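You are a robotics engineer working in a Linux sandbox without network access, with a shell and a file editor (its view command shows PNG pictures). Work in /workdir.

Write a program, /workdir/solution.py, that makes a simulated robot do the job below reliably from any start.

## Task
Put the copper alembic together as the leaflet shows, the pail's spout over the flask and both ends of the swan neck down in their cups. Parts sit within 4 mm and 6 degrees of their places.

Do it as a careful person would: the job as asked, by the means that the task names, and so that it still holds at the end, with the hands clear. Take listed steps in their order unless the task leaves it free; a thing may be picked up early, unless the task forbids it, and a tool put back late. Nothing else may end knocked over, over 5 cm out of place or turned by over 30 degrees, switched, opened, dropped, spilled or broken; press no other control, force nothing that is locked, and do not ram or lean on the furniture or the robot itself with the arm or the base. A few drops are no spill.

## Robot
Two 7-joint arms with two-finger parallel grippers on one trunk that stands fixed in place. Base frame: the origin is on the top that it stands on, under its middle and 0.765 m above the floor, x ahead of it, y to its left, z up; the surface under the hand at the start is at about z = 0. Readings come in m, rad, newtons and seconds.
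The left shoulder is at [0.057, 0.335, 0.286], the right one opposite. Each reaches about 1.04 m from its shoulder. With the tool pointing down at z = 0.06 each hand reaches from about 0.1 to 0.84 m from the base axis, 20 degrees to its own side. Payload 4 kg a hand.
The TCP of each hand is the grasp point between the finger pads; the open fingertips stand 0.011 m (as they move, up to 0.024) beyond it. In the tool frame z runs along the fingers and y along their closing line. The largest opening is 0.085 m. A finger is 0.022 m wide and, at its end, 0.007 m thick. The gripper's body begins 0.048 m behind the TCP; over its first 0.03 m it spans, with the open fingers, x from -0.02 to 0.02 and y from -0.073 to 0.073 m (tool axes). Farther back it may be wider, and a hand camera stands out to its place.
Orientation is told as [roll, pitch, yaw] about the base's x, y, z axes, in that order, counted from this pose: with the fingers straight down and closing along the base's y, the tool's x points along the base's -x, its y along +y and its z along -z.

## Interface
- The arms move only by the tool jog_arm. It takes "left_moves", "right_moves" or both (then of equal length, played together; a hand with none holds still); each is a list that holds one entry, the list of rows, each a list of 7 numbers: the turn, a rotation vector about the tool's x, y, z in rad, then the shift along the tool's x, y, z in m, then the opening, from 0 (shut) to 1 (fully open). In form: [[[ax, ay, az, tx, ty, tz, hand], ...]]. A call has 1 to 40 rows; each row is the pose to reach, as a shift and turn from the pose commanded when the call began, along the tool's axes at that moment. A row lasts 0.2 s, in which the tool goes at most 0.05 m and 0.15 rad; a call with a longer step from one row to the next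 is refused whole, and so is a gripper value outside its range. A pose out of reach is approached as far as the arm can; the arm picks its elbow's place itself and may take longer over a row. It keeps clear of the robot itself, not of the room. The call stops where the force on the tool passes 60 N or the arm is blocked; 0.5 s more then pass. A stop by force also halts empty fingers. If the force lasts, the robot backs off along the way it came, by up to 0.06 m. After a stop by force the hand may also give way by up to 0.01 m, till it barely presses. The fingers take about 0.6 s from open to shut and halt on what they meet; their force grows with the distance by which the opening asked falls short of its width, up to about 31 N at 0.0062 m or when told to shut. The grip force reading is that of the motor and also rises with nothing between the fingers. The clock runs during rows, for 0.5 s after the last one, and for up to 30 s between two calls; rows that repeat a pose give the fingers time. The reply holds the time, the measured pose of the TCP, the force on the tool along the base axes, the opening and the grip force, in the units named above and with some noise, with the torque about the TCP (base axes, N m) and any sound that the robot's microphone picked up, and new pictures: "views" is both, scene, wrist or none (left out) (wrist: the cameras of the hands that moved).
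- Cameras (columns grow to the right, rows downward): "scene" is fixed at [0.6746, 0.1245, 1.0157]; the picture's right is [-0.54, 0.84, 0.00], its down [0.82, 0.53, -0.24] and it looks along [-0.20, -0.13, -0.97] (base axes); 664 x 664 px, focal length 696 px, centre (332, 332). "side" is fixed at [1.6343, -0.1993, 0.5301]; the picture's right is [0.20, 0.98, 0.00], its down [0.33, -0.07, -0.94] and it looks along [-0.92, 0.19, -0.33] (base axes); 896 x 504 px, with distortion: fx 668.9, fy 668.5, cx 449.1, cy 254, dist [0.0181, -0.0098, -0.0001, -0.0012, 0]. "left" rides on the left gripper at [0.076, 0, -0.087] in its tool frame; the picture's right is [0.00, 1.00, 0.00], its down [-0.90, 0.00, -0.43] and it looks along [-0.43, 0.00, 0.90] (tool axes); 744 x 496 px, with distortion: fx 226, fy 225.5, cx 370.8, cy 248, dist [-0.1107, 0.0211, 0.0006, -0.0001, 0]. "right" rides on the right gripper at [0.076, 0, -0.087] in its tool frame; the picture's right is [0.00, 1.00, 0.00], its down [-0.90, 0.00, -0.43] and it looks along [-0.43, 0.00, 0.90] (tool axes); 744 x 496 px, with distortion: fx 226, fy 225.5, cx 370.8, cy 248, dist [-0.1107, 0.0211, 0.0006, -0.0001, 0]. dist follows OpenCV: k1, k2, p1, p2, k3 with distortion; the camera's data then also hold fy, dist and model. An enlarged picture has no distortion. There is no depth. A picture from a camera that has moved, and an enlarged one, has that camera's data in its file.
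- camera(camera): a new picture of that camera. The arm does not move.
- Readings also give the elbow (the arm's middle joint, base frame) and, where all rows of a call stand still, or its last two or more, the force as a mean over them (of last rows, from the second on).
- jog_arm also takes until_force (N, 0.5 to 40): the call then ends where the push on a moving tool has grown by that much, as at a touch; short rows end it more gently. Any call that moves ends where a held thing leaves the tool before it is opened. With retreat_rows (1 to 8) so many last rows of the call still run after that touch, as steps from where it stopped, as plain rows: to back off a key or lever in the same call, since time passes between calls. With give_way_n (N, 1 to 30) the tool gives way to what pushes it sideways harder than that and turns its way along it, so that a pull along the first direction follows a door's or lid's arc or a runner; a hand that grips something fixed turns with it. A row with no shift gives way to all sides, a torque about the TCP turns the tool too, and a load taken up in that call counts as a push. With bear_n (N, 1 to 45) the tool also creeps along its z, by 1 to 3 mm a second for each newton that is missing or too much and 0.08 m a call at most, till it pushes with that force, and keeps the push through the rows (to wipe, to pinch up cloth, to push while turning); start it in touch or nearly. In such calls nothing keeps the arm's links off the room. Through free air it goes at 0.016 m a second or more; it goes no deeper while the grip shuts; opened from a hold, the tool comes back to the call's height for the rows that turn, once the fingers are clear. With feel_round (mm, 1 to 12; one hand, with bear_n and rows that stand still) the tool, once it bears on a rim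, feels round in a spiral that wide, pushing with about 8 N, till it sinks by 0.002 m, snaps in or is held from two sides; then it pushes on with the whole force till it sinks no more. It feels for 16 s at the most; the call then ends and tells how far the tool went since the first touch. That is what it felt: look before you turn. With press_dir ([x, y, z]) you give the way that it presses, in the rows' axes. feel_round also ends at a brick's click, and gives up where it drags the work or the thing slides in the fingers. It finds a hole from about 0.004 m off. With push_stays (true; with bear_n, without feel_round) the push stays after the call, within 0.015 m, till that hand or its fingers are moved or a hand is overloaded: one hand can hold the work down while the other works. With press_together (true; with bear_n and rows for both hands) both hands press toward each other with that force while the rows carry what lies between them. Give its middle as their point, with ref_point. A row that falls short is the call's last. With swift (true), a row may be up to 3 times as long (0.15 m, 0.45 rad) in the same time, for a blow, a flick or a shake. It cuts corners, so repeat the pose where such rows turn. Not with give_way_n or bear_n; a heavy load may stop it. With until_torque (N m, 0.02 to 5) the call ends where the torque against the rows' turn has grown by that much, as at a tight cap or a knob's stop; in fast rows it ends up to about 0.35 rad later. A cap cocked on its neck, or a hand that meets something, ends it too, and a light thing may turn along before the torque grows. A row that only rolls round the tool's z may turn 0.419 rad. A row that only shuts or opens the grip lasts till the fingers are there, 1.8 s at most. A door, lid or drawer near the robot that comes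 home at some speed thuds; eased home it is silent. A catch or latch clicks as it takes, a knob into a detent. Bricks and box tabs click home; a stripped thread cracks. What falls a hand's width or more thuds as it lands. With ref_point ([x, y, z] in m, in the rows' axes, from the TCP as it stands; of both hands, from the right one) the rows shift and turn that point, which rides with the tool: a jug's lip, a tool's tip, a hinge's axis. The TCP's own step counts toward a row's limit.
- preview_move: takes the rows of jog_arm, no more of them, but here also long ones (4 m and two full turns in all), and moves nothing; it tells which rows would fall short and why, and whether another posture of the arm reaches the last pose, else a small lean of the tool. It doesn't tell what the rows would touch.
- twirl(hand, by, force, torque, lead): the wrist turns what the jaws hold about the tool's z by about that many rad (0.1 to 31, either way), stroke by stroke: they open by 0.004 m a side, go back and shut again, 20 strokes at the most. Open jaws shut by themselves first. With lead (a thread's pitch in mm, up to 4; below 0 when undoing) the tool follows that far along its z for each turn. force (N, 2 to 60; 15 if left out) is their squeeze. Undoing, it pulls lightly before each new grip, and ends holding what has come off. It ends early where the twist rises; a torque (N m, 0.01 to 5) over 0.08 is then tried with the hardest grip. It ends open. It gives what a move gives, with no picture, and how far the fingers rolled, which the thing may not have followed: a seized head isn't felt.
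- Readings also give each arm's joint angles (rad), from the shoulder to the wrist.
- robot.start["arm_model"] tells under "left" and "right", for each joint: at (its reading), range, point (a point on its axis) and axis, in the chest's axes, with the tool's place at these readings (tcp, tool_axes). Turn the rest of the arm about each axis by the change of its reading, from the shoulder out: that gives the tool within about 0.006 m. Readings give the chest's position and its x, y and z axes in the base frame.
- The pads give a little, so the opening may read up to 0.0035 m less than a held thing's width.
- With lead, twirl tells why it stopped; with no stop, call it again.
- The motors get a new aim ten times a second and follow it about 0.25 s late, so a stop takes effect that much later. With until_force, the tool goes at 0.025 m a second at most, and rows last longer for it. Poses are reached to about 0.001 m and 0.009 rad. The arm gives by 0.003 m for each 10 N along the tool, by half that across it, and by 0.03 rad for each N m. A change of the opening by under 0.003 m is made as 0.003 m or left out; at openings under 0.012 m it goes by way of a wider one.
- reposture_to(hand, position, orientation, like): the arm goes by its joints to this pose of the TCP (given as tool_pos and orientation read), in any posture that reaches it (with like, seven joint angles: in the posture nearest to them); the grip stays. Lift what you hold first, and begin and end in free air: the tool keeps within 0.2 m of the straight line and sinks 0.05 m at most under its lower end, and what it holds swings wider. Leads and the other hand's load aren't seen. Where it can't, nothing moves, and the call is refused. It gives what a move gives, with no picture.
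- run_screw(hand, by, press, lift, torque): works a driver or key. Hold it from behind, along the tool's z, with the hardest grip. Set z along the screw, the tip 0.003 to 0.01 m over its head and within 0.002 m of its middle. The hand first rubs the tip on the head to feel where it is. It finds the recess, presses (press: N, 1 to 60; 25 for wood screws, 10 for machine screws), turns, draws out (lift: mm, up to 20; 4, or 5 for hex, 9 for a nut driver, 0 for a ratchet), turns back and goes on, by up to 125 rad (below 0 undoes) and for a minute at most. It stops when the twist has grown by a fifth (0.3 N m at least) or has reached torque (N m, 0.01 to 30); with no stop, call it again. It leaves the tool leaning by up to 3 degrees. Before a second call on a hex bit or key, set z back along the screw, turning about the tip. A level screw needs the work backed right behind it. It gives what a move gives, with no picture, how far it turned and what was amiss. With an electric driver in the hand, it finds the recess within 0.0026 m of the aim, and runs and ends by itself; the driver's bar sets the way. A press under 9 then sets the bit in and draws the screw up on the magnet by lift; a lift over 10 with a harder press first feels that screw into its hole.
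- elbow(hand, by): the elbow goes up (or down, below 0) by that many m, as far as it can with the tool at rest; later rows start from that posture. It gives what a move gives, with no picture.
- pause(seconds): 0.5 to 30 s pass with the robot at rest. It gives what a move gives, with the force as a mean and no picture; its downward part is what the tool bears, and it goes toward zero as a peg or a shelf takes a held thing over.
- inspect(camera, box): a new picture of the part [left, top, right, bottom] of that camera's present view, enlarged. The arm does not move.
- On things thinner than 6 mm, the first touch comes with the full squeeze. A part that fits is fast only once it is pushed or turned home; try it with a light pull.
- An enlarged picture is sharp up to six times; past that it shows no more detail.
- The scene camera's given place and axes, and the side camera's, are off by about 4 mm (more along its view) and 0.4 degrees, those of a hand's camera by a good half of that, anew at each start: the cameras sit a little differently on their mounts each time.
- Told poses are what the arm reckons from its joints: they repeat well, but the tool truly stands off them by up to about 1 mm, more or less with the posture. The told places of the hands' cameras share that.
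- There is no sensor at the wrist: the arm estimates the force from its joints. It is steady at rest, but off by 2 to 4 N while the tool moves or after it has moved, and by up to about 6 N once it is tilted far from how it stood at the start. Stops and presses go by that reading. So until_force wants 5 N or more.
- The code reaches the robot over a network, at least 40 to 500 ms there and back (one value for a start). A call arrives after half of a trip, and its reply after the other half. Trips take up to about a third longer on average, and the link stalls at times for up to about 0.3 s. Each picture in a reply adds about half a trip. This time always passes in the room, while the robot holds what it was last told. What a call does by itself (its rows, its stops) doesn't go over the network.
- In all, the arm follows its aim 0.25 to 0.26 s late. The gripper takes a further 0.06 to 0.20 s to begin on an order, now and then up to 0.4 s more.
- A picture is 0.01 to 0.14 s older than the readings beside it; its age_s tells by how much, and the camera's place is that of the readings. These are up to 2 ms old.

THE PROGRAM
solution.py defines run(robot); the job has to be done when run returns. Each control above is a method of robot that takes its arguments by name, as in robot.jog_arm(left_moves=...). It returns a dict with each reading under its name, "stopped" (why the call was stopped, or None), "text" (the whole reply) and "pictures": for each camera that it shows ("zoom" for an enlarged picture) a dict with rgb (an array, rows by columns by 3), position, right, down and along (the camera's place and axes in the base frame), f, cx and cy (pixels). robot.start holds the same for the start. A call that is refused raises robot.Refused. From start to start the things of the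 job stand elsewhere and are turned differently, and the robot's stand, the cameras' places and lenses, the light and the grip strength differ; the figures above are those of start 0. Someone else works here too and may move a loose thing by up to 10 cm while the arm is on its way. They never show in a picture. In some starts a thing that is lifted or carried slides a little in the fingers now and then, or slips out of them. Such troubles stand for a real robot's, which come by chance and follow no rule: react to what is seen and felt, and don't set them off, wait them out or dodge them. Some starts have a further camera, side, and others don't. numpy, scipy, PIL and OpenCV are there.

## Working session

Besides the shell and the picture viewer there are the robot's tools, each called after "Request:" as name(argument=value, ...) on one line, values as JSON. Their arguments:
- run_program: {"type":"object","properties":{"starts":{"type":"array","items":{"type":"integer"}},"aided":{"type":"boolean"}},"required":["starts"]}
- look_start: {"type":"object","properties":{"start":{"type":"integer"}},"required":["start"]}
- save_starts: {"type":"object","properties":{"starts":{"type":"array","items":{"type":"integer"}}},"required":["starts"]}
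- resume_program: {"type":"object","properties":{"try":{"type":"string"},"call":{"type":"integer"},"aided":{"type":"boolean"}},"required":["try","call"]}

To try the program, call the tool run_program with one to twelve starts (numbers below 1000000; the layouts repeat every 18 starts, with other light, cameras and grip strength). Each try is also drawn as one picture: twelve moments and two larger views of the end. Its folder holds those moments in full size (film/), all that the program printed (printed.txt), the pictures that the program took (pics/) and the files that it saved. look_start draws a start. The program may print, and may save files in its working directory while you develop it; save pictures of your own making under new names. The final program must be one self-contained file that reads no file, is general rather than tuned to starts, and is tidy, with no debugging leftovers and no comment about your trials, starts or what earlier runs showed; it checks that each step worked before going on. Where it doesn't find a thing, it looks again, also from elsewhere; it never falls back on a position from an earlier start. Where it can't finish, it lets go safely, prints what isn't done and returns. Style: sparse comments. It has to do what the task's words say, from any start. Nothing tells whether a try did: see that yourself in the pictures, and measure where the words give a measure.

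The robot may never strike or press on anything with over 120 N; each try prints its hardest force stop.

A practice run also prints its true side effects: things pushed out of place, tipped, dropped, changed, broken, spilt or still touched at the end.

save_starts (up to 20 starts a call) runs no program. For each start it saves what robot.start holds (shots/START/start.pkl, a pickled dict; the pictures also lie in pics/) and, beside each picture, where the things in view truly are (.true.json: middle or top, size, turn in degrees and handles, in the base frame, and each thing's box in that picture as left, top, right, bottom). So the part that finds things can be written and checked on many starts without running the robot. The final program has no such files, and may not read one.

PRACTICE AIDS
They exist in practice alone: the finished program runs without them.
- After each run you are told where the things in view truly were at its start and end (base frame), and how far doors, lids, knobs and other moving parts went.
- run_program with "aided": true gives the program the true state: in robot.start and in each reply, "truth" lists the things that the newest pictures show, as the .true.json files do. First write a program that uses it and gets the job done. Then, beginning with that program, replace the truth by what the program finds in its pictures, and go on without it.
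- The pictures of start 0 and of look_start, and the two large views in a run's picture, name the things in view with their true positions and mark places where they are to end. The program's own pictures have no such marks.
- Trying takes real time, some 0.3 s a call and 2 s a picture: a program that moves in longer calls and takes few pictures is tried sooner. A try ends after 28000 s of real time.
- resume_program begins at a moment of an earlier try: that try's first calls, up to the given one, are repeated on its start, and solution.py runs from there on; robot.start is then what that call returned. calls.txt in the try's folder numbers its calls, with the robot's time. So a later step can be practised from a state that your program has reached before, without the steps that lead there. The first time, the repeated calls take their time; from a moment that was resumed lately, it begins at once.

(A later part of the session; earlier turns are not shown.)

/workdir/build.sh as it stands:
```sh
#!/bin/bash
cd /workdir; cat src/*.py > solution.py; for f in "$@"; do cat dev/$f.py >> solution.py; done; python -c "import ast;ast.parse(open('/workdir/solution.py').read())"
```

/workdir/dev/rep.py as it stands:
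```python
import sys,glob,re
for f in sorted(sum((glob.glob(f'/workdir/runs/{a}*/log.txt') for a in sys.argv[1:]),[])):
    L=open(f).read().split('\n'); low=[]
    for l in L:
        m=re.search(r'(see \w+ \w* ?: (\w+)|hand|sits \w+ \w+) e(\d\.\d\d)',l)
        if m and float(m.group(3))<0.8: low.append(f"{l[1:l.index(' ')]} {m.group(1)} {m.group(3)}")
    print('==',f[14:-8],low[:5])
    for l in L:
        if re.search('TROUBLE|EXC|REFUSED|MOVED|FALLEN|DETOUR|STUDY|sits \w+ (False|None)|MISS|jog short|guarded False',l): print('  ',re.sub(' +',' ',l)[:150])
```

```bash
cd /workdir && ./build.sh; for r in runs/033_*; do cp -al $r dev/data/; done; python dev/rep.py 033 2>/dev/null | head -70
```

```text
== 033_start86 []
== 033_start87 []
== 033_start88 []
== 033_start89 []
   [252 544s] jog short left [58.1 42.3] joints [0.28, 0.34, -0.06, 1.98, 0.03, 0.82, -1.08] goal [421. 168. 198.] rows 18
   [252 544s] TROUBLE in put : the left arm did not arrive (stopped in row 9 (left hand): the held thing left the tool; the commanded pose is now the mea
   [302 667s] STUDY coil e0.83 at [417. 214. 61.] lean 1 guess off 0 | truth err [-0. 1. -0.] tilt 0 cpu 34
== 033_start90 []
== 033_start91 []
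   [64 157s] SEARCH 1.0 burn 146|braz 154|boil 147|siev 98 MISS|colu 147|helm 138|flas 103|pail 143|coil 91 MISS|neck 111 cpu 31
== 033_start92 ['130 see take brazier : brazier 0.25']
   [69 170s] SEARCH 1.0 burn 157|braz 165|boil 164|siev 156|colu 188|helm 147|flas 99 MISS|pail 157|coil 123|neck 141 cpu 31
   [129 328s] MOVED iron brazier ring [0.707, 0.053, 0.029] -149.0 -> [0.699, 0.059, 0.029] -149.0 0
   [130 328s] MOVED iron brazier ring [0.699, 0.059, 0.029] -149.0 -> [0.667, 0.085, 0.029] -149.0 0
   [130 328s] TROUBLE in believe : the brazier is not where it was
   [170 446s] STUDY brazier e0.86 at [667. 85. 29.] lean 0 guess off 1 | truth err [ 0. -0. 0.] tilt 0 cpu 52
   [204 547s] jog short right [30.4 1.2] joints [0.17, 0.78, -0.22, 1.11, 0.22, 1.1, -0.34] goal [ 651. -162. 187.] rows 14
   [204 547s] TROUBLE in put : the right arm did not arrive (stopped in row 11 (right hand): the held thing left the tool; the commanded pose is now the 
   [261 689s] STUDY boiler e1.43 at [ 728. -179. 52.] lean 0 guess off 1 | truth err [ 0. -0. -0.] tilt 0 cpu 29
   [387 955s] jog short left [99.5 53.8] joints [0.15, 0.14, 0.23, 2.33, -0.26, 0.78, -0.84] goal [335. 220. 198.] rows 18
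   [387 955s] TROUBLE in put : the left arm did not arrive (stopped in row 7 (left hand): the held thing left the tool; the commanded pose is now the mea
   [441 1089s] STUDY coil e0.74 at [280. 300. 60.] lean 0 guess off 1 | truth err [-0. -0. -1.] tilt 0 cpu 34
== 033_start93 ['319 see take helmet : helmet 0.79']
   [194 499s] jog short right [153.7 0.2] joints [0.26, 0.72, -0.12, 1.28, 0.08, 1.15, 0.15] goal [ 526. -138. 305.] rows 20
   [194 499s] TROUBLE in put : the right arm did not arrive (stopped in row 10 (right hand): the held thing left the tool; the commanded pose is now the 
   [218 553s] SEARCH 1.0 helm 90 MISS E28|flas 106|pail 169|coil 112|neck 116 cpu 26
   [240 635s] STUDY helmet e1.19 at [ 703. -205. 31.] lean 118 guess off 16 | truth err [ 0. -1. -1.] tilt 117 cpu 21
   [268 722s] STUDY helmet e1.19 at [ 703. -204. 31.] lean 118 guess off 1 | truth err [-0. -0. -1.] tilt 117 cpu 16
   [268 722s] DETOUR
   [268 722s] SHIFT helmet right [ 697. -198. 44.] w60 head -18->27 tilt 5->5 FALLEN cpu 1.8 [ 670. -195. 8.] lean 118
   [304 819s] STUDY helmet e1.19 at [ 670. -195. 31.] lean 118 guess off 0 | truth err [-0. -1. -1.] tilt 117 cpu 18
   [304 819s] DETOUR
   [304 819s] SHIFT helmet right [ 663. -194. 44.] w60 head 25->25 tilt 0->0 FALLEN cpu 1.2 [ 650. -195. 8.] lean 118
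   [346 930s] STUDY helmet e1.17 at [ 650. -194. 32.] lean 118 guess off 1 | truth err [-0. -1. 0.] tilt 117 cpu 16
   [346 930s] SHIFT helmet left [ 644. -185. 50.] w60 head 15->-62 tilt -29->68 FALLEN cpu 0.6 [ 630. -175. 8.] lean 21
   [395 1055s] STUDY helmet e1.23 at [ 628. -163. 41.] lean 1 guess off 11 | truth err [-0. -0. -1.] tilt 0 cpu 17
   [456 1211s] jog short left [61.5 30. ] joints [0.33, 0.3, 0.12, 2.1, -0.05, 0.75, -0.96] goal [391. 211. 194.] rows 18
   [456 1211s] TROUBLE in put : the left arm did not arrive (stopped in row 11 (left hand): the held thing left the tool; the commanded pose is now the m
   [497 1327s] STUDY pail e1.35 at [391. 259. 46.] lean 1 guess off 15 | truth err [-1. -0. -0.] tilt 0 cpu 20
== 033_start94 []
   [68 152s] DETOUR
   [68 152s] DETOUR
   [76 194s] jog short right [0.5 0. ] joints [0.24, 1.04, 0.06, 0.81, 0.03, 0.95, -0.23] goal [ 815. -182. 122.] rows 5
   [76 194s] TROUBLE in set_down : the right arm did not arrive (stopped in row 5 (right hand): the held thing left the tool; the commanded pose is now t
   [149 384s] STUDY burner e1.38 at [ 902. -115. 27.] lean 0 guess off 0 | truth err [ 0. -0. -1.] tilt 0 cpu 14
   [149 384s] DETOUR
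   [149 384s] DETOUR
   [177 448s] STUDY burner e1.35 at [ 902. -115. 27.] lean 0 guess off 0 | truth err [ 0. -0. -1.] tilt 0 cpu 15
   [185 478s] jog short right [27.8 4.4] joints [0.14, 0.96, -0.28, 1.12, 0.39, 0.58, -0.25] goal [ 778. -132. 124.] rows 14
   [185 478s] TROUBLE in put : the right arm did not arrive (stopped in row 12 (right hand): the held thing left the tool; the commanded pose is now the 
   [247 637s] STUDY burner e1.36 at [ 837. -119. 28.] lean 0 guess off 3 | truth err [ 0. 0. -0.] tilt 0 cpu 15
   [257 670s] jog short right [144.3 6.3] joints [0.15, 1.25, -0.2, 0.42, -0.0, 1.18, 0.6] goal [ 693. -129. 130.] rows 17
   [257 670s] TROUBLE in put : the right arm did not arrive (stopped in row 5 (right hand): the held thing left the tool; the commanded pose is now the m
   [334 854s] STUDY burner e1.37 at [ 837. -118. 27.] lean 0 guess off 1 | truth err [-0. -0. -1.] tilt 0 cpu 9
== 033_start95 []
```

```bash
cd /workdir && ./build.sh && wc -l solution.py && python -m py_compile solution.py && grep -n "truth\|open(\|pickle\|imwrite\|\.save(" solution.py; md5sum solution.py; ls runs | tail -3
```

```text
1785 solution.py
5edf6be9e67bd7c5f012d2e8b7f4ad43  solution.py
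033_start93
033_start94
033_start95
```

Request:
run_program(starts=[96,97,98,99,100,101,102,103,104,105])

```text
start 96: the program ran to its end; ended at 627 s after 290 calls; force stops 0; side effects: none; picture: runs/034_start96/film.png
truly, at the start (base frame, m): alembic stand middle [0.475, -0.075, 0.049], turned 135.0 degrees; spirit burner middle [0.699, 0.023, 0.02], turned 150.0 degrees; onion helmet middle [0.655, -0.192, 0.042], turned 136.0 degrees; iron brazier ring middle [0.795, -0.064, 0.037], turned 136.0 degrees; lavender column middle [0.645, -0.052, 0.03], turned -54.0 degrees; copper boiler middle [0.798, -0.204, 0.052], turned 136.0 degrees; swan neck middle [0.31, 0.105, 0.075], turned 134.0 degrees; brass sieve middle [0.843, -0.126, 0.023], turned -133.0 degrees; cooling coil middle [0.394, 0.107, 0.061], turned 42.0 degrees; cooling pail middle [0.425, 0.286, 0.046], turned 76.0 degrees; blue glass flask middle [0.487, 0.22, 0.036], turned -60.0 degrees; alembic leaflet middle [0.282, -0.253, 0.133], turned 146.0 degrees; alembic part tray middle [0.379, 0.213, 0.043], turned 134.0 degrees; flower bunch middle [0.606, -0.491, 0.254], turned 45.0 degrees; flower jug middle [0.633, -0.493, 0.101], turned -5.0 degrees
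truly, at the end (base frame, m): alembic stand middle [0.475, -0.075, 0.049], turned 135.0 degrees; spirit burner middle [0.523, -0.123, 0.038], turned 135.0 degrees; onion helmet middle [0.525, -0.123, 0.229], turned 135.0 degrees; iron brazier ring middle [0.523, -0.123, 0.047], turned 135.0 degrees; lavender column middle [0.524, -0.123, 0.175], turned -54.0 degrees; copper boiler middle [0.524, -0.122, 0.111], turned 136.0 degrees; swan neck middle [0.484, -0.083, 0.251], turned 136.0 degrees; brass sieve middle [0.524, -0.122, 0.148], turned 93.0 degrees; cooling coil middle [0.444, -0.043, 0.147], turned 135.0 degrees; cooling pail middle [0.433, -0.032, 0.13], turned 135.0 degrees; blue glass flask middle [0.402, -0.003, 0.046], turned -61.0 degrees; alembic leaflet middle [0.282, -0.253, 0.133], turned 146.0 degrees; flower bunch middle [0.606, -0.491, 0.254], turned 45.0 degrees; alembic part tray middle [0.379, 0.213, 0.043], turned 134.0 degrees
The alembic is put together.

start 97: the program ran to its end; ended at 589 s after 302 calls; force stops 0; side effects: none; picture: runs/034_start97/film.png
truly, at the start (base frame, m): alembic stand middle [0.471, -0.008, 0.049], turned 135.0 degrees; spirit burner middle [0.716, -0.064, 0.028], turned -44.0 degrees; onion helmet middle [0.654, -0.121, 0.042], turned 135.0 degrees; iron brazier ring middle [0.796, 0.006, 0.037], turned 135.0 degrees; lavender column middle [0.699, -0.185, 0.038], turned 48.0 degrees; copper boiler middle [0.797, -0.134, 0.052], turned 135.0 degrees; swan neck middle [0.31, 0.176, 0.075], turned 134.0 degrees; brass sieve middle [0.669, 0.056, 0.015], turned 93.0 degrees; cooling coil middle [0.398, 0.199, 0.061], turned 134.0 degrees; cooling pail middle [0.429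, 0.323, 0.046], turned -128.0 degrees; blue glass flask middle [0.274, 0.296, 0.036], turned -77.0 degrees; alembic part tray middle [0.379, 0.284, 0.043], turned 134.0 degrees; flower bunch middle [0.606, -0.421, 0.254], turned 45.0 degrees; flower jug middle [0.633, -0.423, 0.101], turned -5.0 degrees; alembic leaflet middle [0.302, -0.173, 0.133], turned 141.0 degrees
truly, at the end (base frame, m): alembic stand middle [0.471, -0.008, 0.049], turned 135.0 degrees; spirit burner middle [0.519, -0.056, 0.038], turned -44.0 degrees; onion helmet middle [0.52, -0.056, 0.229], turned 135.0 degrees; iron brazier ring middle [0.52, -0.056, 0.047], turned 136.0 degrees; lavender column middle [0.52, -0.056, 0.175], turned 78.0 degrees; copper boiler middle [0.52, -0.056, 0.111], turned 150.0 degrees; swan neck middle [0.479, -0.017, 0.251], turned 135.0 degrees; brass sieve middle [0.52, -0.056, 0.148], turned 94.0 degrees; cooling coil middle [0.44, 0.022, 0.147], turned 132.0 degrees; cooling pail middle [0.429, 0.034, 0.13], turned 135.0 degrees; blue glass flask middle [0.398, 0.064, 0.046], turned -2.0 degrees; alembic leaflet middle [0.302, -0.173, 0.133], turned 141.0 degrees; flower bunch middle [0.606, -0.421, 0.254], turned 45.0 degrees; alembic part tray middle [0.379, 0.284, 0.043], turned 134.0 degrees
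truly, parts that move: giftbox right back ear turns from 90 (shut) to 0 (open) degrees: 0 at the start, 0 to 0 on the way, 0 at the end
The alembic is put together.

start 98: the program ran to its end; ended at 870 s after 381 calls; force stops 0; side effects: none; picture: runs/034_start98/film.png
truly, at the start (base frame, m): alembic stand middle [0.503, -0.052, 0.049], turned 131.0 degrees; spirit burner middle [0.649, -0.023, 0.02], turned 142.0 degrees; onion helmet middle [0.687, -0.161, 0.042], turned 134.0 degrees; iron brazier ring middle [0.831, -0.036, 0.037], turned 134.0 degrees; lavender column middle [0.748, -0.248, 0.038], turned 134.0 degrees; copper boiler middle [0.83, -0.176, 0.052], turned 134.0 degrees; swan neck middle [0.336, 0.139, 0.075], turned 134.0 degrees; brass sieve middle [0.748, -0.078, 0.023], turned 55.0 degrees; cooling coil middle [0.466, 0.216, 0.061], turned 137.0 degrees; cooling pail middle [0.405, 0.359, 0.046], turned 178.0 degrees; blue glass flask middle [0.317, 0.256, 0.036], turned -29.0 degrees; alembic leaflet middle [0.306, -0.209, 0.133], turned 125.0 degrees; flower bunch middle [0.641, -0.456, 0.254], turned 45.0 degrees; alembic part tray middle [0.405, 0.248, 0.043], turned 134.0 degrees; flower jug middle [0.668, -0.458, 0.101], turned -5.0 degrees; alembic part tray middle [0.804, -0.145, 0.007], turned 134.0 degrees
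truly, at the end (base frame, m): alembic stand middle [0.503, -0.052, 0.049], turned 131.0 degrees; spirit burner middle [0.548, -0.103, 0.038], turned 138.0 degrees; onion helmet middle [0.548, -0.103, 0.229], turned 130.0 degrees; iron brazier ring middle [0.548, -0.103, 0.047], turned 131.0 degrees; lavender column middle [0.547, -0.103, 0.175], turned -140.0 degrees; copper boiler middle [0.548, -0.103, 0.111], turned 145.0 degrees; swan neck middle [0.512, -0.061, 0.251], turned 131.0 degrees; brass sieve middle [0.548, -0.103, 0.148], turned 50.0 degrees; cooling coil middle [0.475, -0.019, 0.147], turned 129.0 degrees; cooling pail middle [0.464, -0.006, 0.13], turned 131.0 degrees; blue glass flask middle [0.436, 0.025, 0.046], turned 27.0 degrees; alembic leaflet middle [0.306, -0.209, 0.133], turned 125.0 degrees; alembic part tray middle [0.405, 0.248, 0.043], turned 134.0 degrees; flower bunch middle [0.641, -0.456, 0.254], turned 45.0 degrees
truly, parts that move: giftbox right back ear turns from 90 (shut) to 0 (open) degrees: 0 at the start, 0 to 0 on the way, 0 at the end; giftbox right wall top turns from 90 (shut) to 0 (open) degrees: 0 at the start, 0 to 0 on the way, 0 at the end; giftbox right inner wall turns from 90 (shut) to 0 (open) degrees: 0 at the start, 0 to 0 on the way, 0 at the end; giftbox right outer wall turns from 90 (shut) to 0 (open) degrees: 0 at the start, 0 to 0 on the way, 0 at the end; giftbox right front ear turns from 90 (shut) to 0 (open) degrees: 0 at the start, 0 to 0 on the way, 0 at the end
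Setback: the sieve is not where it was.
Setback: the neck is not where it was.
The alembic is put together.

start 99: the program ran to its end; ended at 581 s after 280 calls; force stops 0; side effects: none; picture: runs/034_start99/film.png
truly, at the start (base frame, m): alembic stand middle [0.44, -0.04, 0.049], turned 135.0 degrees; spirit burner middle [0.597, 0.011, 0.02], turned 145.0 degrees; onion helmet middle [0.608, -0.163, 0.042], turned 134.0 degrees; iron brazier ring middle [0.752, -0.039, 0.037], turned 134.0 degrees; lavender column middle [0.685, 0.046, 0.03], turned 78.0 degrees; copper boiler middle [0.729, -0.21, 0.052], turned 122.0 degrees; swan neck middle [0.274, 0.141, 0.075], turned 134.0 degrees; brass sieve middle [0.68, -0.094, 0.023], turned 134.0 degrees; cooling coil middle [0.363, 0.164, 0.061], turned 134.0 degrees; cooling pail middle [0.475, 0.288, 0.046], turned 8.0 degrees; blue glass flask middle [0.309, 0.281, 0.036], turned 11.0 degrees; alembic leaflet middle [0.264, -0.227, 0.133], turned 123.0 degrees; alembic part tray middle [0.344, 0.249, 0.043], turned 134.0 degrees; flower bunch middle [0.57, -0.456, 0.254], turned 45.0 degrees; alembic part tray middle [0.725, -0.148, 0.007], turned 134.0 degrees; flower jug middle [0.598, -0.458, 0.101], turned -5.0 degrees
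truly, at the end (base frame, m): alembic stand middle [0.44, -0.04, 0.049], turned 135.0 degrees; spirit burner middle [0.488, -0.088, 0.038], turned 145.0 degrees; onion helmet middle [0.489, -0.087, 0.229], turned 135.0 degrees; iron brazier ring middle [0.488, -0.087, 0.047], turned 135.0 degrees; lavender column middle [0.488, -0.087, 0.175], turned 78.0 degrees; copper boiler middle [0.488, -0.087, 0.111], turned 156.0 degrees; swan neck middle [0.45, -0.048, 0.251], turned 136.0 degrees; brass sieve middle [0.487, -0.088, 0.148], turned 134.0 degrees; cooling coil middle [0.409, -0.01, 0.147], turned 135.0 degrees; cooling pail middle [0.398, 0.003, 0.13], turned 135.0 degrees; blue glass flask middle [0.367, 0.033, 0.046], turned 71.0 degrees; alembic leaflet middle [0.264, -0.227, 0.133], turned 123.0 degrees; flower bunch middle [0.57, -0.456, 0.254], turned 45.0 degrees; alembic part tray middle [0.344, 0.249, 0.043], turned 134.0 degrees
The alembic is put together.

start 100: the program ran to its end; ended at 672 s after 336 calls; force stops 0; side effects: none; picture: runs/034_start100/film.png
truly, at the start (base frame, m): alembic stand middle [0.511, -0.04, 0.049], turned 135.0 degrees; spirit burner middle [0.675, 0.021, 0.02], turned -97.0 degrees; onion helmet middle [0.679, -0.151, 0.042], turned 134.0 degrees; iron brazier ring middle [0.822, -0.026, 0.037], turned 134.0 degrees; lavender column middle [0.74, -0.238, 0.038], turned 134.0 degrees; copper boiler middle [0.821, -0.166, 0.052], turned 134.0 degrees; swan neck middle [0.345, 0.141, 0.075], turned 134.0 degrees; brass sieve middle [0.873, -0.093, 0.023], turned -38.0 degrees; cooling coil middle [0.329, 0.286, 0.061], turned -68.0 degrees; cooling pail middle [0.444, 0.345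, 0.046], turned -96.0 degrees; blue glass flask middle [0.397, 0.158, 0.036], turned -2.0 degrees; alembic leaflet middle [0.344, -0.194, 0.133], turned 138.0 degrees; alembic part tray middle [0.414, 0.249, 0.043], turned 134.0 degrees; flower bunch middle [0.641, -0.456, 0.254], turned 45.0 degrees; flower jug middle [0.668, -0.458, 0.101], turned -5.0 degrees
truly, at the end (base frame, m): alembic stand middle [0.511, -0.04, 0.049], turned 135.0 degrees; spirit burner middle [0.559, -0.088, 0.038], turned -97.0 degrees; onion helmet middle [0.559, -0.087, 0.229], turned 134.0 degrees; iron brazier ring middle [0.559, -0.088, 0.047], turned -164.0 degrees; lavender column middle [0.559, -0.088, 0.175], turned 105.0 degrees; copper boiler middle [0.559, -0.087, 0.111], turned 149.0 degrees; swan neck middle [0.52, -0.048, 0.251], turned 135.0 degrees; brass sieve middle [0.559, -0.087, 0.148], turned -113.0 degrees; cooling coil middle [0.48, -0.009, 0.147], turned 137.0 degrees; cooling pail middle [0.469, 0.002, 0.13], turned 135.0 degrees; blue glass flask middle [0.439, 0.033, 0.046], turned 88.0 degrees; alembic leaflet middle [0.344, -0.194, 0.133], turned 138.0 degrees; alembic part tray middle [0.414, 0.249, 0.043], turned 134.0 degrees; flower bunch middle [0.641, -0.456, 0.254], turned 45.0 degrees
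Setback: the sieve does not sit right.
The alembic is put together.

start 101: the program ran to its end; ended at 656 s after 321 calls; force stops 0; side effects: none; picture: runs/034_start101/film.png
truly, at the start (base frame, m): alembic stand middle [0.472, 0.052, 0.049], turned 135.0 degrees; spirit burner middle [0.703, 0.141, 0.02], turned -158.0 degrees; onion helmet middle [0.652, -0.051, 0.042], turned 134.0 degrees; iron brazier ring middle [0.868, 0.015, 0.037], turned 153.0 degrees; lavender column middle [0.713, -0.138, 0.038], turned 134.0 degrees; copper boiler middle [0.795, -0.065, 0.052], turned 134.0 degrees; swan neck middle [0.31, 0.247, 0.075], turned 134.0 degrees; brass sieve middle [0.638, 0.069, 0.015], turned 102.0 degrees; cooling coil middle [0.369, 0.274, 0.061], turned 87.0 degrees; cooling pail middle [0.428, 0.394, 0.046], turned 75.0 degrees; blue glass flask middle [0.27, 0.382, 0.036], turned -98.0 degrees; flower bunch middle [0.606, -0.35, 0.254], turned 45.0 degrees; alembic part tray middle [0.379, 0.355, 0.043], turned 134.0 degrees; flower jug middle [0.633, -0.352, 0.101], turned -5.0 degrees
truly, at the end (base frame, m): alembic stand middle [0.472, 0.052, 0.049], turned 135.0 degrees; spirit burner middle [0.521, 0.005, 0.038], turned -158.0 degrees; onion helmet middle [0.523, 0.005, 0.229], turned 134.0 degrees; iron brazier ring middle [0.521, 0.004, 0.047], turned 75.0 degrees; lavender column middle [0.522, 0.005, 0.175], turned 149.0 degrees; copper boiler middle [0.522, 0.004, 0.111], turned 119.0 degrees; swan neck middle [0.482, 0.045, 0.251], turned 136.0 degrees; brass sieve middle [0.522, 0.005, 0.148], turned 102.0 degrees; cooling coil middle [0.442, 0.083, 0.147], turned 137.0 degrees; cooling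 pail middle [0.43, 0.094, 0.13], turned 136.0 degrees; blue glass flask middle [0.4, 0.123, 0.046], turned -38.0 degrees; flower bunch middle [0.606, -0.35, 0.254], turned 45.0 degrees; alembic leaflet middle [0.323, -0.094, 0.133], turned 141.0 degrees; alembic part tray middle [0.379, 0.355, 0.043], turned 134.0 degrees
truly, parts that move: giftbox right inner wall turns from 90 (shut) to 0 (open) degrees: 0 at the start, 0 to 0 on the way, 0 at the end
The alembic is put together.

start 102: the program ran to its end; ended at 712 s after 333 calls; force stops 0; side effects: none; picture: runs/034_start102/film.png
truly, at the start (base frame, m): alembic stand middle [0.473, 0.058, 0.049], turned 133.0 degrees; spirit burner middle [0.84, 0.019, 0.028], turned -102.0 degrees; onion helmet middle [0.648, -0.061, 0.042], turned 134.0 degrees; iron brazier ring middle [0.674, 0.14, 0.029], turned -69.0 degrees; lavender column middle [0.708, -0.149, 0.038], turned 134.0 degrees; copper boiler middle [0.79, -0.077, 0.052], turned 134.0 degrees; swan neck middle [0.31, 0.247, 0.075], turned 134.0 degrees; brass sieve middle [0.753, 0.06, 0.023], turned -2.0 degrees; cooling coil middle [0.458, 0.333, 0.061], turned -51.0 degrees; cooling pail middle [0.406, 0.475, 0.046], turned 138.0 degrees; blue glass flask middle [0.342, 0.305, 0.036], turned 96.0 degrees; alembic part tray middle [0.379, 0.355, 0.043], turned 134.0 degrees; flower bunch middle [0.606, -0.35, 0.254], turned 45.0 degrees; flower jug middle [0.633, -0.352, 0.101], turned -5.0 degrees
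truly, at the end (base frame, m): alembic stand middle [0.473, 0.058, 0.049], turned 133.0 degrees; spirit burner middle [0.519, 0.008, 0.038], turned -29.0 degrees; onion helmet middle [0.521, 0.009, 0.229], turned 148.0 degrees; iron brazier ring middle [0.519, 0.008, 0.047], turned -46.0 degrees; lavender column middle [0.521, 0.009, 0.175], turned 177.0 degrees; copper boiler middle [0.52, 0.008, 0.111], turned 162.0 degrees; swan neck middle [0.482, 0.049, 0.251], turned 134.0 degrees; brass sieve middle [0.52, 0.008, 0.148], turned 11.0 degrees; cooling coil middle [0.442, 0.089, 0.147], turned 135.0 degrees; cooling pail middle [0.432, 0.101, 0.13], turned 134.0 degrees; blue glass flask middle [0.403, 0.133, 0.046], turned 20.0 degrees; flower bunch middle [0.606, -0.35, 0.254], turned 45.0 degrees; alembic leaflet middle [0.291, -0.113, 0.133], turned 125.0 degrees; alembic part tray middle [0.379, 0.355, 0.043], turned 134.0 degrees
The alembic is put together.

start 103: the program ran to its end; ended at 803 s after 369 calls; force stops 0; side effects: none; picture: runs/034_start103/film.png
truly, at the start (base frame, m): alembic stand middle [0.486, 0.073, 0.049], turned 135.0 degrees; spirit burner middle [0.867, -0.009, 0.028], turned 134.0 degrees; onion helmet middle [0.643, -0.057, 0.042], turned 134.0 degrees; iron brazier ring middle [0.787, 0.067, 0.037], turned 134.0 degrees; lavender column middle [0.704, -0.145, 0.038], turned 134.0 degrees; copper boiler middle [0.786, -0.073, 0.052], turned 134.0 degrees; swan neck middle [0.31, 0.247, 0.075], turned 134.0 degrees; brass sieve middle [0.719, 0.175, 0.015], turned -87.0 degrees; cooling coil middle [0.483, 0.339, 0.061], turned 146.0 degrees; cooling pail middle [0.419, 0.427, 0.046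], turned -155.0 degrees; blue glass flask middle [0.325, 0.366, 0.036], turned -166.0 degrees; alembic leaflet middle [0.328, -0.061, 0.133], turned 134.0 degrees; flower bunch middle [0.606, -0.35, 0.254], turned 45.0 degrees; alembic part tray middle [0.379, 0.355, 0.043], turned 134.0 degrees; flower jug middle [0.633, -0.352, 0.101], turned -5.0 degrees
truly, at the end (base frame, m): alembic stand middle [0.486, 0.073, 0.049], turned 135.0 degrees; spirit burner middle [0.534, 0.025, 0.038], turned 74.0 degrees; onion helmet middle [0.534, 0.025, 0.229], turned 132.0 degrees; iron brazier ring middle [0.533, 0.026, 0.047], turned 135.0 degrees; lavender column middle [0.533, 0.025, 0.175], turned 179.0 degrees; copper boiler middle [0.533, 0.026, 0.111], turned -166.0 degrees; swan neck middle [0.494, 0.063, 0.251], turned 135.0 degrees; brass sieve middle [0.533, 0.025, 0.148], turned -86.0 degrees; cooling coil middle [0.454, 0.102, 0.147], turned 134.0 degrees; cooling pail middle [0.443, 0.114, 0.13], turned 135.0 degrees; blue glass flask middle [0.413, 0.144, 0.046], turned -136.0 degrees; flower bunch middle [0.606, -0.35, 0.254], turned 45.0 degrees; alembic leaflet middle [0.328, -0.061, 0.133], turned 134.0 degrees; alembic part tray middle [0.379, 0.355, 0.043], turned 134.0 degrees
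truly, parts that move: giftbox right inner wall turns from 90 (shut) to 0 (open) degrees: 0 at the start, 0 to 0 on the way, 0 at the end
Setback: the brazier is not where it was.
The alembic is put together.

start 104: the program ran to its end; ended at 878 s after 363 calls; force stops 0; side effects: none; picture: runs/034_start104/film.png
truly, at the start (base frame, m): alembic stand middle [0.472, -0.087, 0.049], turned 138.0 degrees; spirit burner middle [0.867, -0.15, 0.028], turned 134.0 degrees; onion helmet middle [0.643, -0.199, 0.042], turned 134.0 degrees; iron brazier ring middle [0.622, -0.043, 0.029], turned -67.0 degrees; lavender column middle [0.703, -0.286, 0.038], turned 134.0 degrees; copper boiler middle [0.786, -0.214, 0.052], turned 134.0 degrees; swan neck middle [0.3, 0.092, 0.075], turned 136.0 degrees; brass sieve middle [0.701, 0.046, 0.015], turned -105.0 degrees; cooling coil middle [0.375, 0.124, 0.061], turned -70.0 degrees; cooling pail middle [0.437, 0.24, 0.046], turned 111.0 degrees; blue glass flask middle [0.294, 0.254, 0.036], turned 17.0 degrees; flower bunch middle [0.606, -0.491, 0.254], turned 45.0 degrees; alembic leaflet middle [0.305, -0.239, 0.133], turned 128.0 degrees; alembic part tray middle [0.366, 0.203, 0.043], turned 136.0 degrees; flower jug middle [0.633, -0.493, 0.101], turned -5.0 degrees; alembic part tray middle [0.76, -0.183, 0.007], turned 134.0 degrees
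truly, at the end (base frame, m): alembic stand middle [0.472, -0.087, 0.049], turned 138.0 degrees; spirit burner middle [0.523, -0.132, 0.038], turned 166.0 degrees; onion helmet middle [0.524, -0.132, 0.229], turned 137.0 degrees; iron brazier ring middle [0.523, -0.133, 0.047], turned -102.0 degrees; lavender column middle [0.523, -0.133, 0.175], turned 121.0 degrees; copper boiler middle [0.523, -0.133, 0.111], turned 137.0 degrees; swan neck middle [0.481, -0.095, 0.251], turned 139.0 degrees; brass sieve middle [0.523, -0.132, 0.148], turned -102.0 degrees; cooling coil middle [0.44, -0.058, 0.147], turned 140.0 degrees; cooling pail middle [0.428, -0.047, 0.13], turned 138.0 degrees; blue glass flask middle [0.397, -0.019, 0.046], turned 95.0 degrees; alembic leaflet middle [0.305, -0.239, 0.133], turned 128.0 degrees; flower bunch middle [0.606, -0.491, 0.254], turned 45.0 degrees; alembic part tray middle [0.366, 0.203, 0.043], turned 136.0 degrees
Setback: the right arm did not arrive (stopped in row 5 (right hand): the held thing left the tool; the commanded pose is now the measured one).
The alembic is put together.

start 105: the program ran to its end; ended at 644 s after 291 calls; force stops 0; side effects: none; picture: runs/034_start105/film.png
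truly, at the start (base frame, m): alembic stand middle [0.482, -0.069, 0.049], turned 137.0 degrees; spirit burner middle [0.636, -0.057, 0.02], turned 82.0 degrees; onion helmet middle [0.643, -0.199, 0.042], turned 134.0 degrees; iron brazier ring middle [0.703, 0.018, 0.029], turned -150.0 degrees; lavender column middle [0.703, -0.286, 0.038], turned 134.0 degrees; copper boiler middle [0.786, -0.214, 0.052], turned 134.0 degrees; swan neck middle [0.31, 0.105, 0.075], turned 134.0 degrees; brass sieve middle [0.715, -0.129, 0.023], turned 134.0 degrees; cooling coil middle [0.395, 0.142, 0.061], turned -36.0 degrees; cooling pail middle [0.446, 0.278, 0.046], turned 143.0 degrees; blue glass flask middle [0.294, 0.264, 0.036], turned -99.0 degrees; flower bunch middle [0.606, -0.491, 0.254], turned 45.0 degrees; alembic leaflet middle [0.31, -0.254, 0.133], turned 142.0 degrees; alembic part tray middle [0.379, 0.213, 0.043], turned 134.0 degrees; flower jug middle [0.633, -0.493, 0.101], turned -5.0 degrees; alembic part tray middle [0.76, -0.183, 0.007], turned 134.0 degrees
truly, at the end (base frame, m): alembic stand middle [0.482, -0.069, 0.049], turned 137.0 degrees; spirit burner middle [0.532, -0.116, 0.038], turned 84.0 degrees; onion helmet middle [0.532, -0.115, 0.229], turned 136.0 degrees; iron brazier ring middle [0.531, -0.116, 0.047], turned -163.0 degrees; lavender column middle [0.531, -0.115, 0.175], turned 119.0 degrees; copper boiler middle [0.531, -0.116, 0.111], turned 136.0 degrees; swan neck middle [0.49, -0.078, 0.251], turned 138.0 degrees; brass sieve middle [0.531, -0.115, 0.148], turned 136.0 degrees; cooling coil middle [0.449, -0.041, 0.147], turned 139.0 degrees; cooling pail middle [0.438, -0.029, 0.13], turned 138.0 degrees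; blue glass flask middle [0.408, 0.0, 0.046], turned -27.0 degrees; alembic leaflet middle [0.31, -0.254, 0.133], turned 142.0 degrees; flower bunch middle [0.606, -0.491, 0.254], turned 45.0 degrees; alembic part tray middle [0.379, 0.213, 0.043], turned 134.0 degrees
The alembic is put together.
```

```bash
cd /workdir && ls runs/034_start102 runs/034_start102/film | head -40; cat runs/034_start102/printed.txt | head; ls start0 start0/pics
```

```text
runs/034_start102:
calls.txt
film
film.png
pics
printed.txt
solution.py

runs/034_start102/film:
00_0s.png
01_26s.png
02_53s.png
03_86s.png
04_128s.png
05_161s.png
06_224s.png
07_283s.png
08_356s.png
09_471s.png
10_579s.png
11_712s.png
The alembic is put together.
start0:
pics

start0/pics:
000_left.json
000_left.png
000_right.json
000_right.png
000_scene.json
000_scene.png
000_side.json
000_side.png
```

View /workdir/runs/034_start102/film.png

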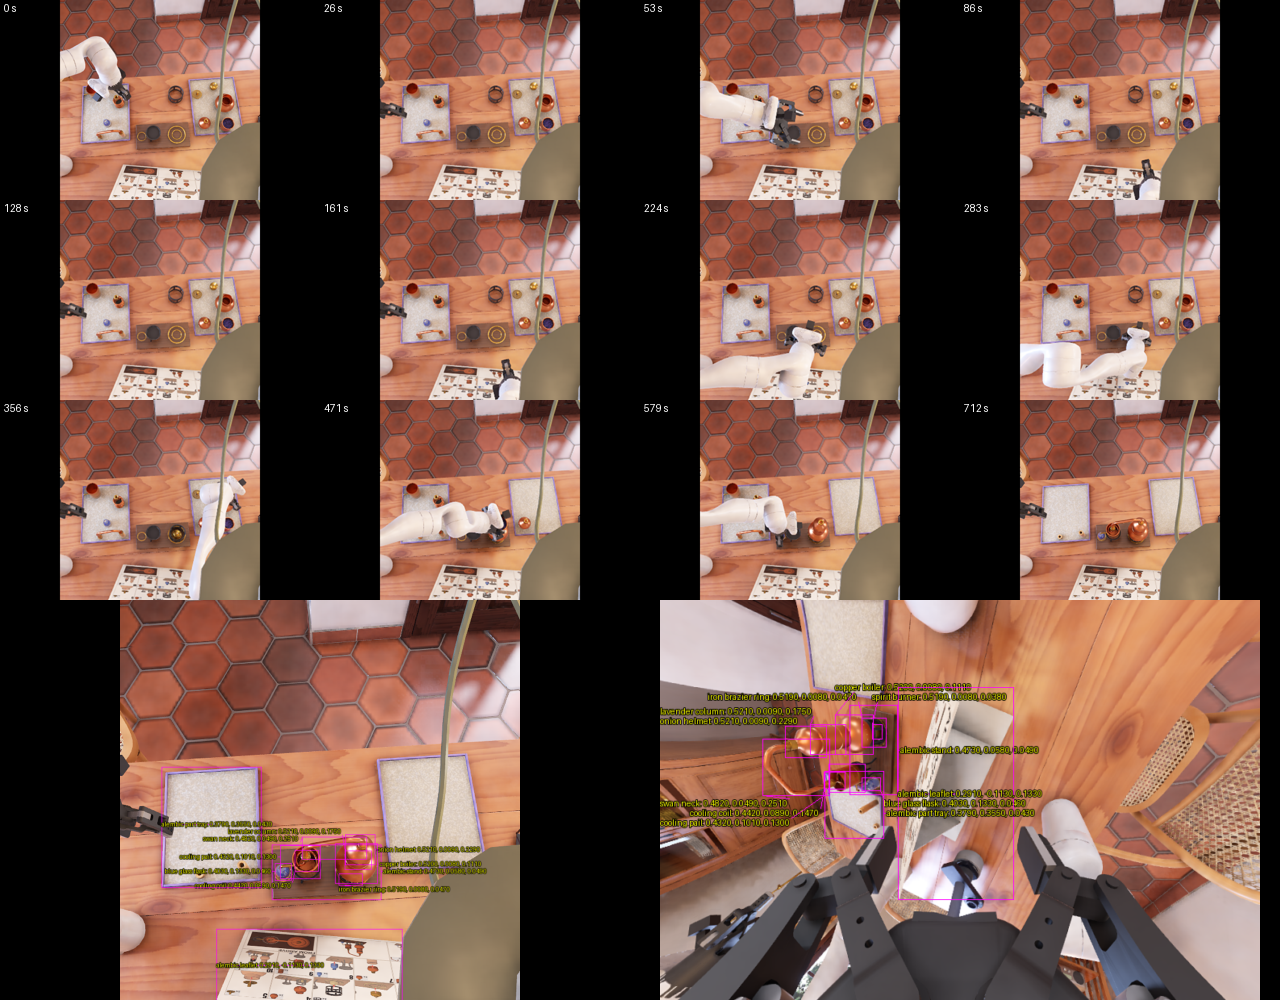

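```bash
cd /workdir && cat > dev/end034.py <<'E'
import numpy as np
# stand(x,y,yaw), burner, helmet, brazier, column, boiler, neck(+yaw), sieve, coil(+yaw), pail(+yaw), flask
D={
96:[(.475,-.075,135),(.523,-.123),(.525,-.123),(.523,-.123),(.524,-.123),(.524,-.122),(.484,-.083,136),(.524,-.122),(.444,-.043,135),(.433,-.032,135),(.402,-.003)],
97:[(.471,-.008,135),(.519,-.056),(.52,-.056),(.52,-.056),(.52,-.056),(.52,-.056),(.479,-.017,135),(.52,-.056),(.44,.022,132),(.429,.034,135),(.398,.064)],
98:[(.503,-.052,131),(.548,-.103),(.548,-.103),(.548,-.103),(.547,-.103),(.548,-.103),(.512,-.061,131),(.548,-.103),(.475,-.019,129),(.464,-.006,131),(.436,.025)],
99:[(.44,-.04,135),(.488,-.088),(.489,-.087),(.488,-.087),(.488,-.087),(.488,-.087),(.45,-.048,136),(.487,-.088),(.409,-.01,135),(.398,.003,135),(.367,.033)],
100:[(.511,-.04,135),(.559,-.088),(.559,-.087),(.559,-.088),(.559,-.088),(.559,-.087),(.52,-.048,135),(.559,-.087),(.48,-.009,137),(.469,.002,135),(.439,.033)],
101:[(.472,.052,135),(.521,.005),(.523,.005),(.521,.004),(.522,.005),(.522,.004),(.482,.045,136),(.522,.005),(.442,.083,137),(.43,.094,136),(.4,.123)],
102:[(.473,.058,133),(.519,.008),(.521,.009),(.519,.008),(.521,.009),(.52,.008),(.482,.049,134),(.52,.008),(.442,.089,135),(.432,.101,134),(.403,.133)],
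103:[(.486,.073,135),(.534,.025),(.534,.025),(.533,.026),(.533,.025),(.533,.026),(.494,.063,135),(.533,.025),(.454,.102,134),(.443,.114,135),(.413,.144)],
104:[(.472,-.087,138),(.523,-.132),(.524,-.132),(.523,-.133),(.523,-.133),(.523,-.133),(.481,-.095,139),(.523,-.132),(.44,-.058,140),(.428,-.047,138),(.397,-.019)],
105:[(.482,-.069,137),(.532,-.116),(.532,-.115),(.531,-.116),(.531,-.115),(.531,-.116),(.49,-.078,138),(.531,-.115),(.449,-.041,139),(.438,-.029,138),(.408,0.0)]}
N=['burner','helmet','brazier','column','boiler','neck','sieve','coil','pail','flask']
X=dict(burner=-68,helmet=-68,brazier=-68,column=-68,boiler=-68,sieve=-68,neck=-12,coil=44,pail=60,flask=102)
for s,d in D.items():
    a=np.radians(d[0][2]); u=np.array([np.cos(a),np.sin(a)])
    e={n:np.linalg.norm((np.array(p[:2])-d[0][:2])*1e3-X[n]*u) for n,p in zip(N,d[1:])}
    y={n:p[2]-d[0][2] for n,p in zip(N,d[1:]) if len(p)>2}
    w=max(e,key=e.get); print(s,'worst %s %.1f mm'%(w,e[w]),y)
E
python dev/end034.py; ls view | head -80; sed -n 1,140p solution.py
```

```text
96 worst helmet 1.9 mm {'neck': 1, 'coil': 0, 'pail': 0}
97 worst coil 1.1 mm {'neck': 0, 'coil': -3, 'pail': 0}
98 worst neck 1.1 mm {'neck': 0, 'coil': -2, 'pail': 0}
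99 worst neck 1.6 mm {'neck': 1, 'coil': 0, 'pail': 0}
100 worst helmet 1.1 mm {'neck': 0, 'coil': 2, 'pail': 0}
101 worst helmet 3.1 mm {'neck': 1, 'coil': 2, 'pail': 1}
102 worst helmet 1.8 mm {'neck': 1, 'coil': 2, 'pail': 1}
103 worst coil 2.3 mm {'neck': 0, 'coil': -1, 'pail': 0}
104 worst helmet 1.5 mm {'neck': 1, 'coil': 2, 'pail': 0}
105 worst coil 2.2 mm {'neck': 1, 'coil': 2, 'pail': 1}
a.png
b.png
c.png
i1.png
i2.png
m0.png
m1.png
m2.png
s1.png
"""Builds the table alembic from its ten parts, in the order of the leaflet.

The parts are found and measured by laying models of their outlines over the pictures.
Grips and ways are chosen with a model of the hand and of what stands around it.
"""
from dataclasses import dataclass, replace
from functools import cache, cached_property
from itertools import islice

import cv2
import numpy as np
from scipy import ndimage
from scipy.spatial.transform import Rotation

MM = 0.001
UP = np.array([0.0, 0.0, 1.0])


def unit(v):
    return v / np.maximum(np.linalg.norm(v, axis=-1, keepdims=True), 1e-12)


def wrap(angle):
    return (angle + np.pi) % (2 * np.pi) - np.pi


def turn(vector):
    return Rotation.from_rotvec(vector).as_matrix()


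def turn_of(matrix):
    return Rotation.from_matrix(matrix).as_rotvec()


def bearing(angle):
    return np.array([np.cos(angle), np.sin(angle), 0.0])


class Pose:
    def __init__(self, p=(0, 0, 0), R=None):
        self.p = np.array(p, float)
        self.R = np.eye(3) if R is None else R

    def __matmul__(self, other):
        return Pose(self.out(other.p), self.R @ other.R)

    def inv(self):
        return Pose(-self.p @ self.R, self.R.T)

    def out(self, points):
        return np.asarray(points) @ self.R.T + self.p

    def into(self, points):
        return (np.asarray(points) - self.p) @ self.R

    def moved(self, shift):
        return Pose(self.p + shift, self.R)

    def spun(self, angle):
        return Pose(self.p, self.R @ turn(angle * UP))

    def toward(self, other, share):
        return Pose(self.p + share * (other.p - self.p), turn(share * turn_of(other.R @ self.R.T)) @ self.R)

    @property
    def yaw(self):
        return np.arctan2(self.R[1, 0], self.R[0, 0])

    @property
    def lean(self):
        return np.arccos(np.clip(self.R[2, 2], -1, 1))


def apart(a, b):
    """The distance and the angle between two poses."""
    return np.array([np.linalg.norm(a.p - b.p), np.arccos(np.clip((np.sum(a.R * b.R) - 1) / 2, -1, 1))])


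# ---------------------------------------------------------------- shapes

class Turned:
    """A solid of revolution. Its profile (radius, height in mm) runs counter-clockwise."""
    CELL, MARGIN = 0.2 * MM, 4 * MM

    def __init__(self, profile, creases=(), at=0.0, clear=False):
        self.profile = np.array(profile, float) * MM
        self.at = np.array([at * MM, 0, 0])
        self.clear = clear
        self.crease = np.array([corner in creases for corner in profile])
        self.side = np.roll(self.profile, -1, 0) - self.profile
        self.normal = unit(self.side[:, ::-1] * [1, -1])
        self.corner = np.array([0, self.profile[:, 1].min() - self.MARGIN])
        cells = (self.profile - self.corner) / self.CELL
        size = (cells.max(0) + self.MARGIN / self.CELL).astype(int)
        mask = np.zeros(size[::-1], np.uint8)
        cv2.fillPoly(mask, [np.round(cells * 16).astype(np.int32)], 1, shift=4)
        self.deep = ndimage.distance_transform_edt(mask) * self.CELL > 0.5 * MM

    def edges(self, eye, spacing):
        eye = eye - self.at
        points, tangents = [np.zeros((0, 3))], [np.zeros((0, 3))]
        for k, (r, z) in enumerate(self.profile):
            if r > 0:
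                angle = np.linspace(0, 2 * np.pi, max(16, int(2 * np.pi * r / spacing)), False)
                radial = np.stack([np.cos(angle), np.sin(angle), 0 * angle], 1)
                facing = [n[0] * (radial @ eye - r) + n[1] * (eye[2] - z) > 0
                          for n in self.normal[[k - 1, k]]]
                keep = (facing[0] | facing[1]) if self.crease[k] else (facing[0] ^ facing[1])
                points.append((radial * r + z * UP)[keep])
                tangents.append(np.cross(UP, radial)[keep])
            n, length = self.normal[k], np.linalg.norm(self.side[k])
            if n[0] > 0.05 and length > spacing:
                cosine = (r - n[1] * (eye[2] - z) / n[0]) / max(np.hypot(*eye[:2]), 1e-6)
                if abs(cosine) < 1:
                    count = int(length / spacing)
                    line = self.profile[k] + np.outer((np.arange(count) + 0.5) / count, self.side[k])
                    for sign in (-1, 1):
                        frame = np.array([bearing(np.arctan2(eye[1], eye[0]) + sign * np.arccos(cosine)), UP])
                        points.append(line @ frame)
                        tangents.append(np.tile(self.side[k] / length @ frame, (count, 1)))
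        return np.vstack(points) + self.at, np.vstack(tangents)

    def hides(self, points, eye):
        if self.clear:
            return np.zeros(len(points), bool)
        start, way = points - self.at, unit(eye - points)
        low, high = self.profile.min(0), self.profile.max(0)
        middle, radius = UP * (low[1] + high[1]) / 2, np.hypot(high[0], (high[1] - low[1]) / 2)
        nearest = np.sum((middle - start) * way, 1)
        near = np.linalg.norm(start + nearest[:, None] * way - middle, axis=1) < radius
        steps = nearest[near, None] + np.arange(-radius, radius, 0.9 * MM)
        ray = start[near, None] + steps[..., None] * way[near, None]
        column = np.minimum(np.hypot(ray[..., 0], ray[..., 1]) / self.CELL, self.deep.shape[1] - 1)
        row = np.clip((ray[..., 2] - self.corner[1]) / self.CELL, 0, self.deep.shape[0] - 1)
        ahead = (steps > 0) & (steps < np.linalg.norm(eye - points[near], axis=1)[:, None])
        near[near] = (self.deep[np.rint(row).astype(int), np.rint(column).astype(int)] & ahead).any(1)
        return near

    def skin(self, spacing):
        rings = []
```

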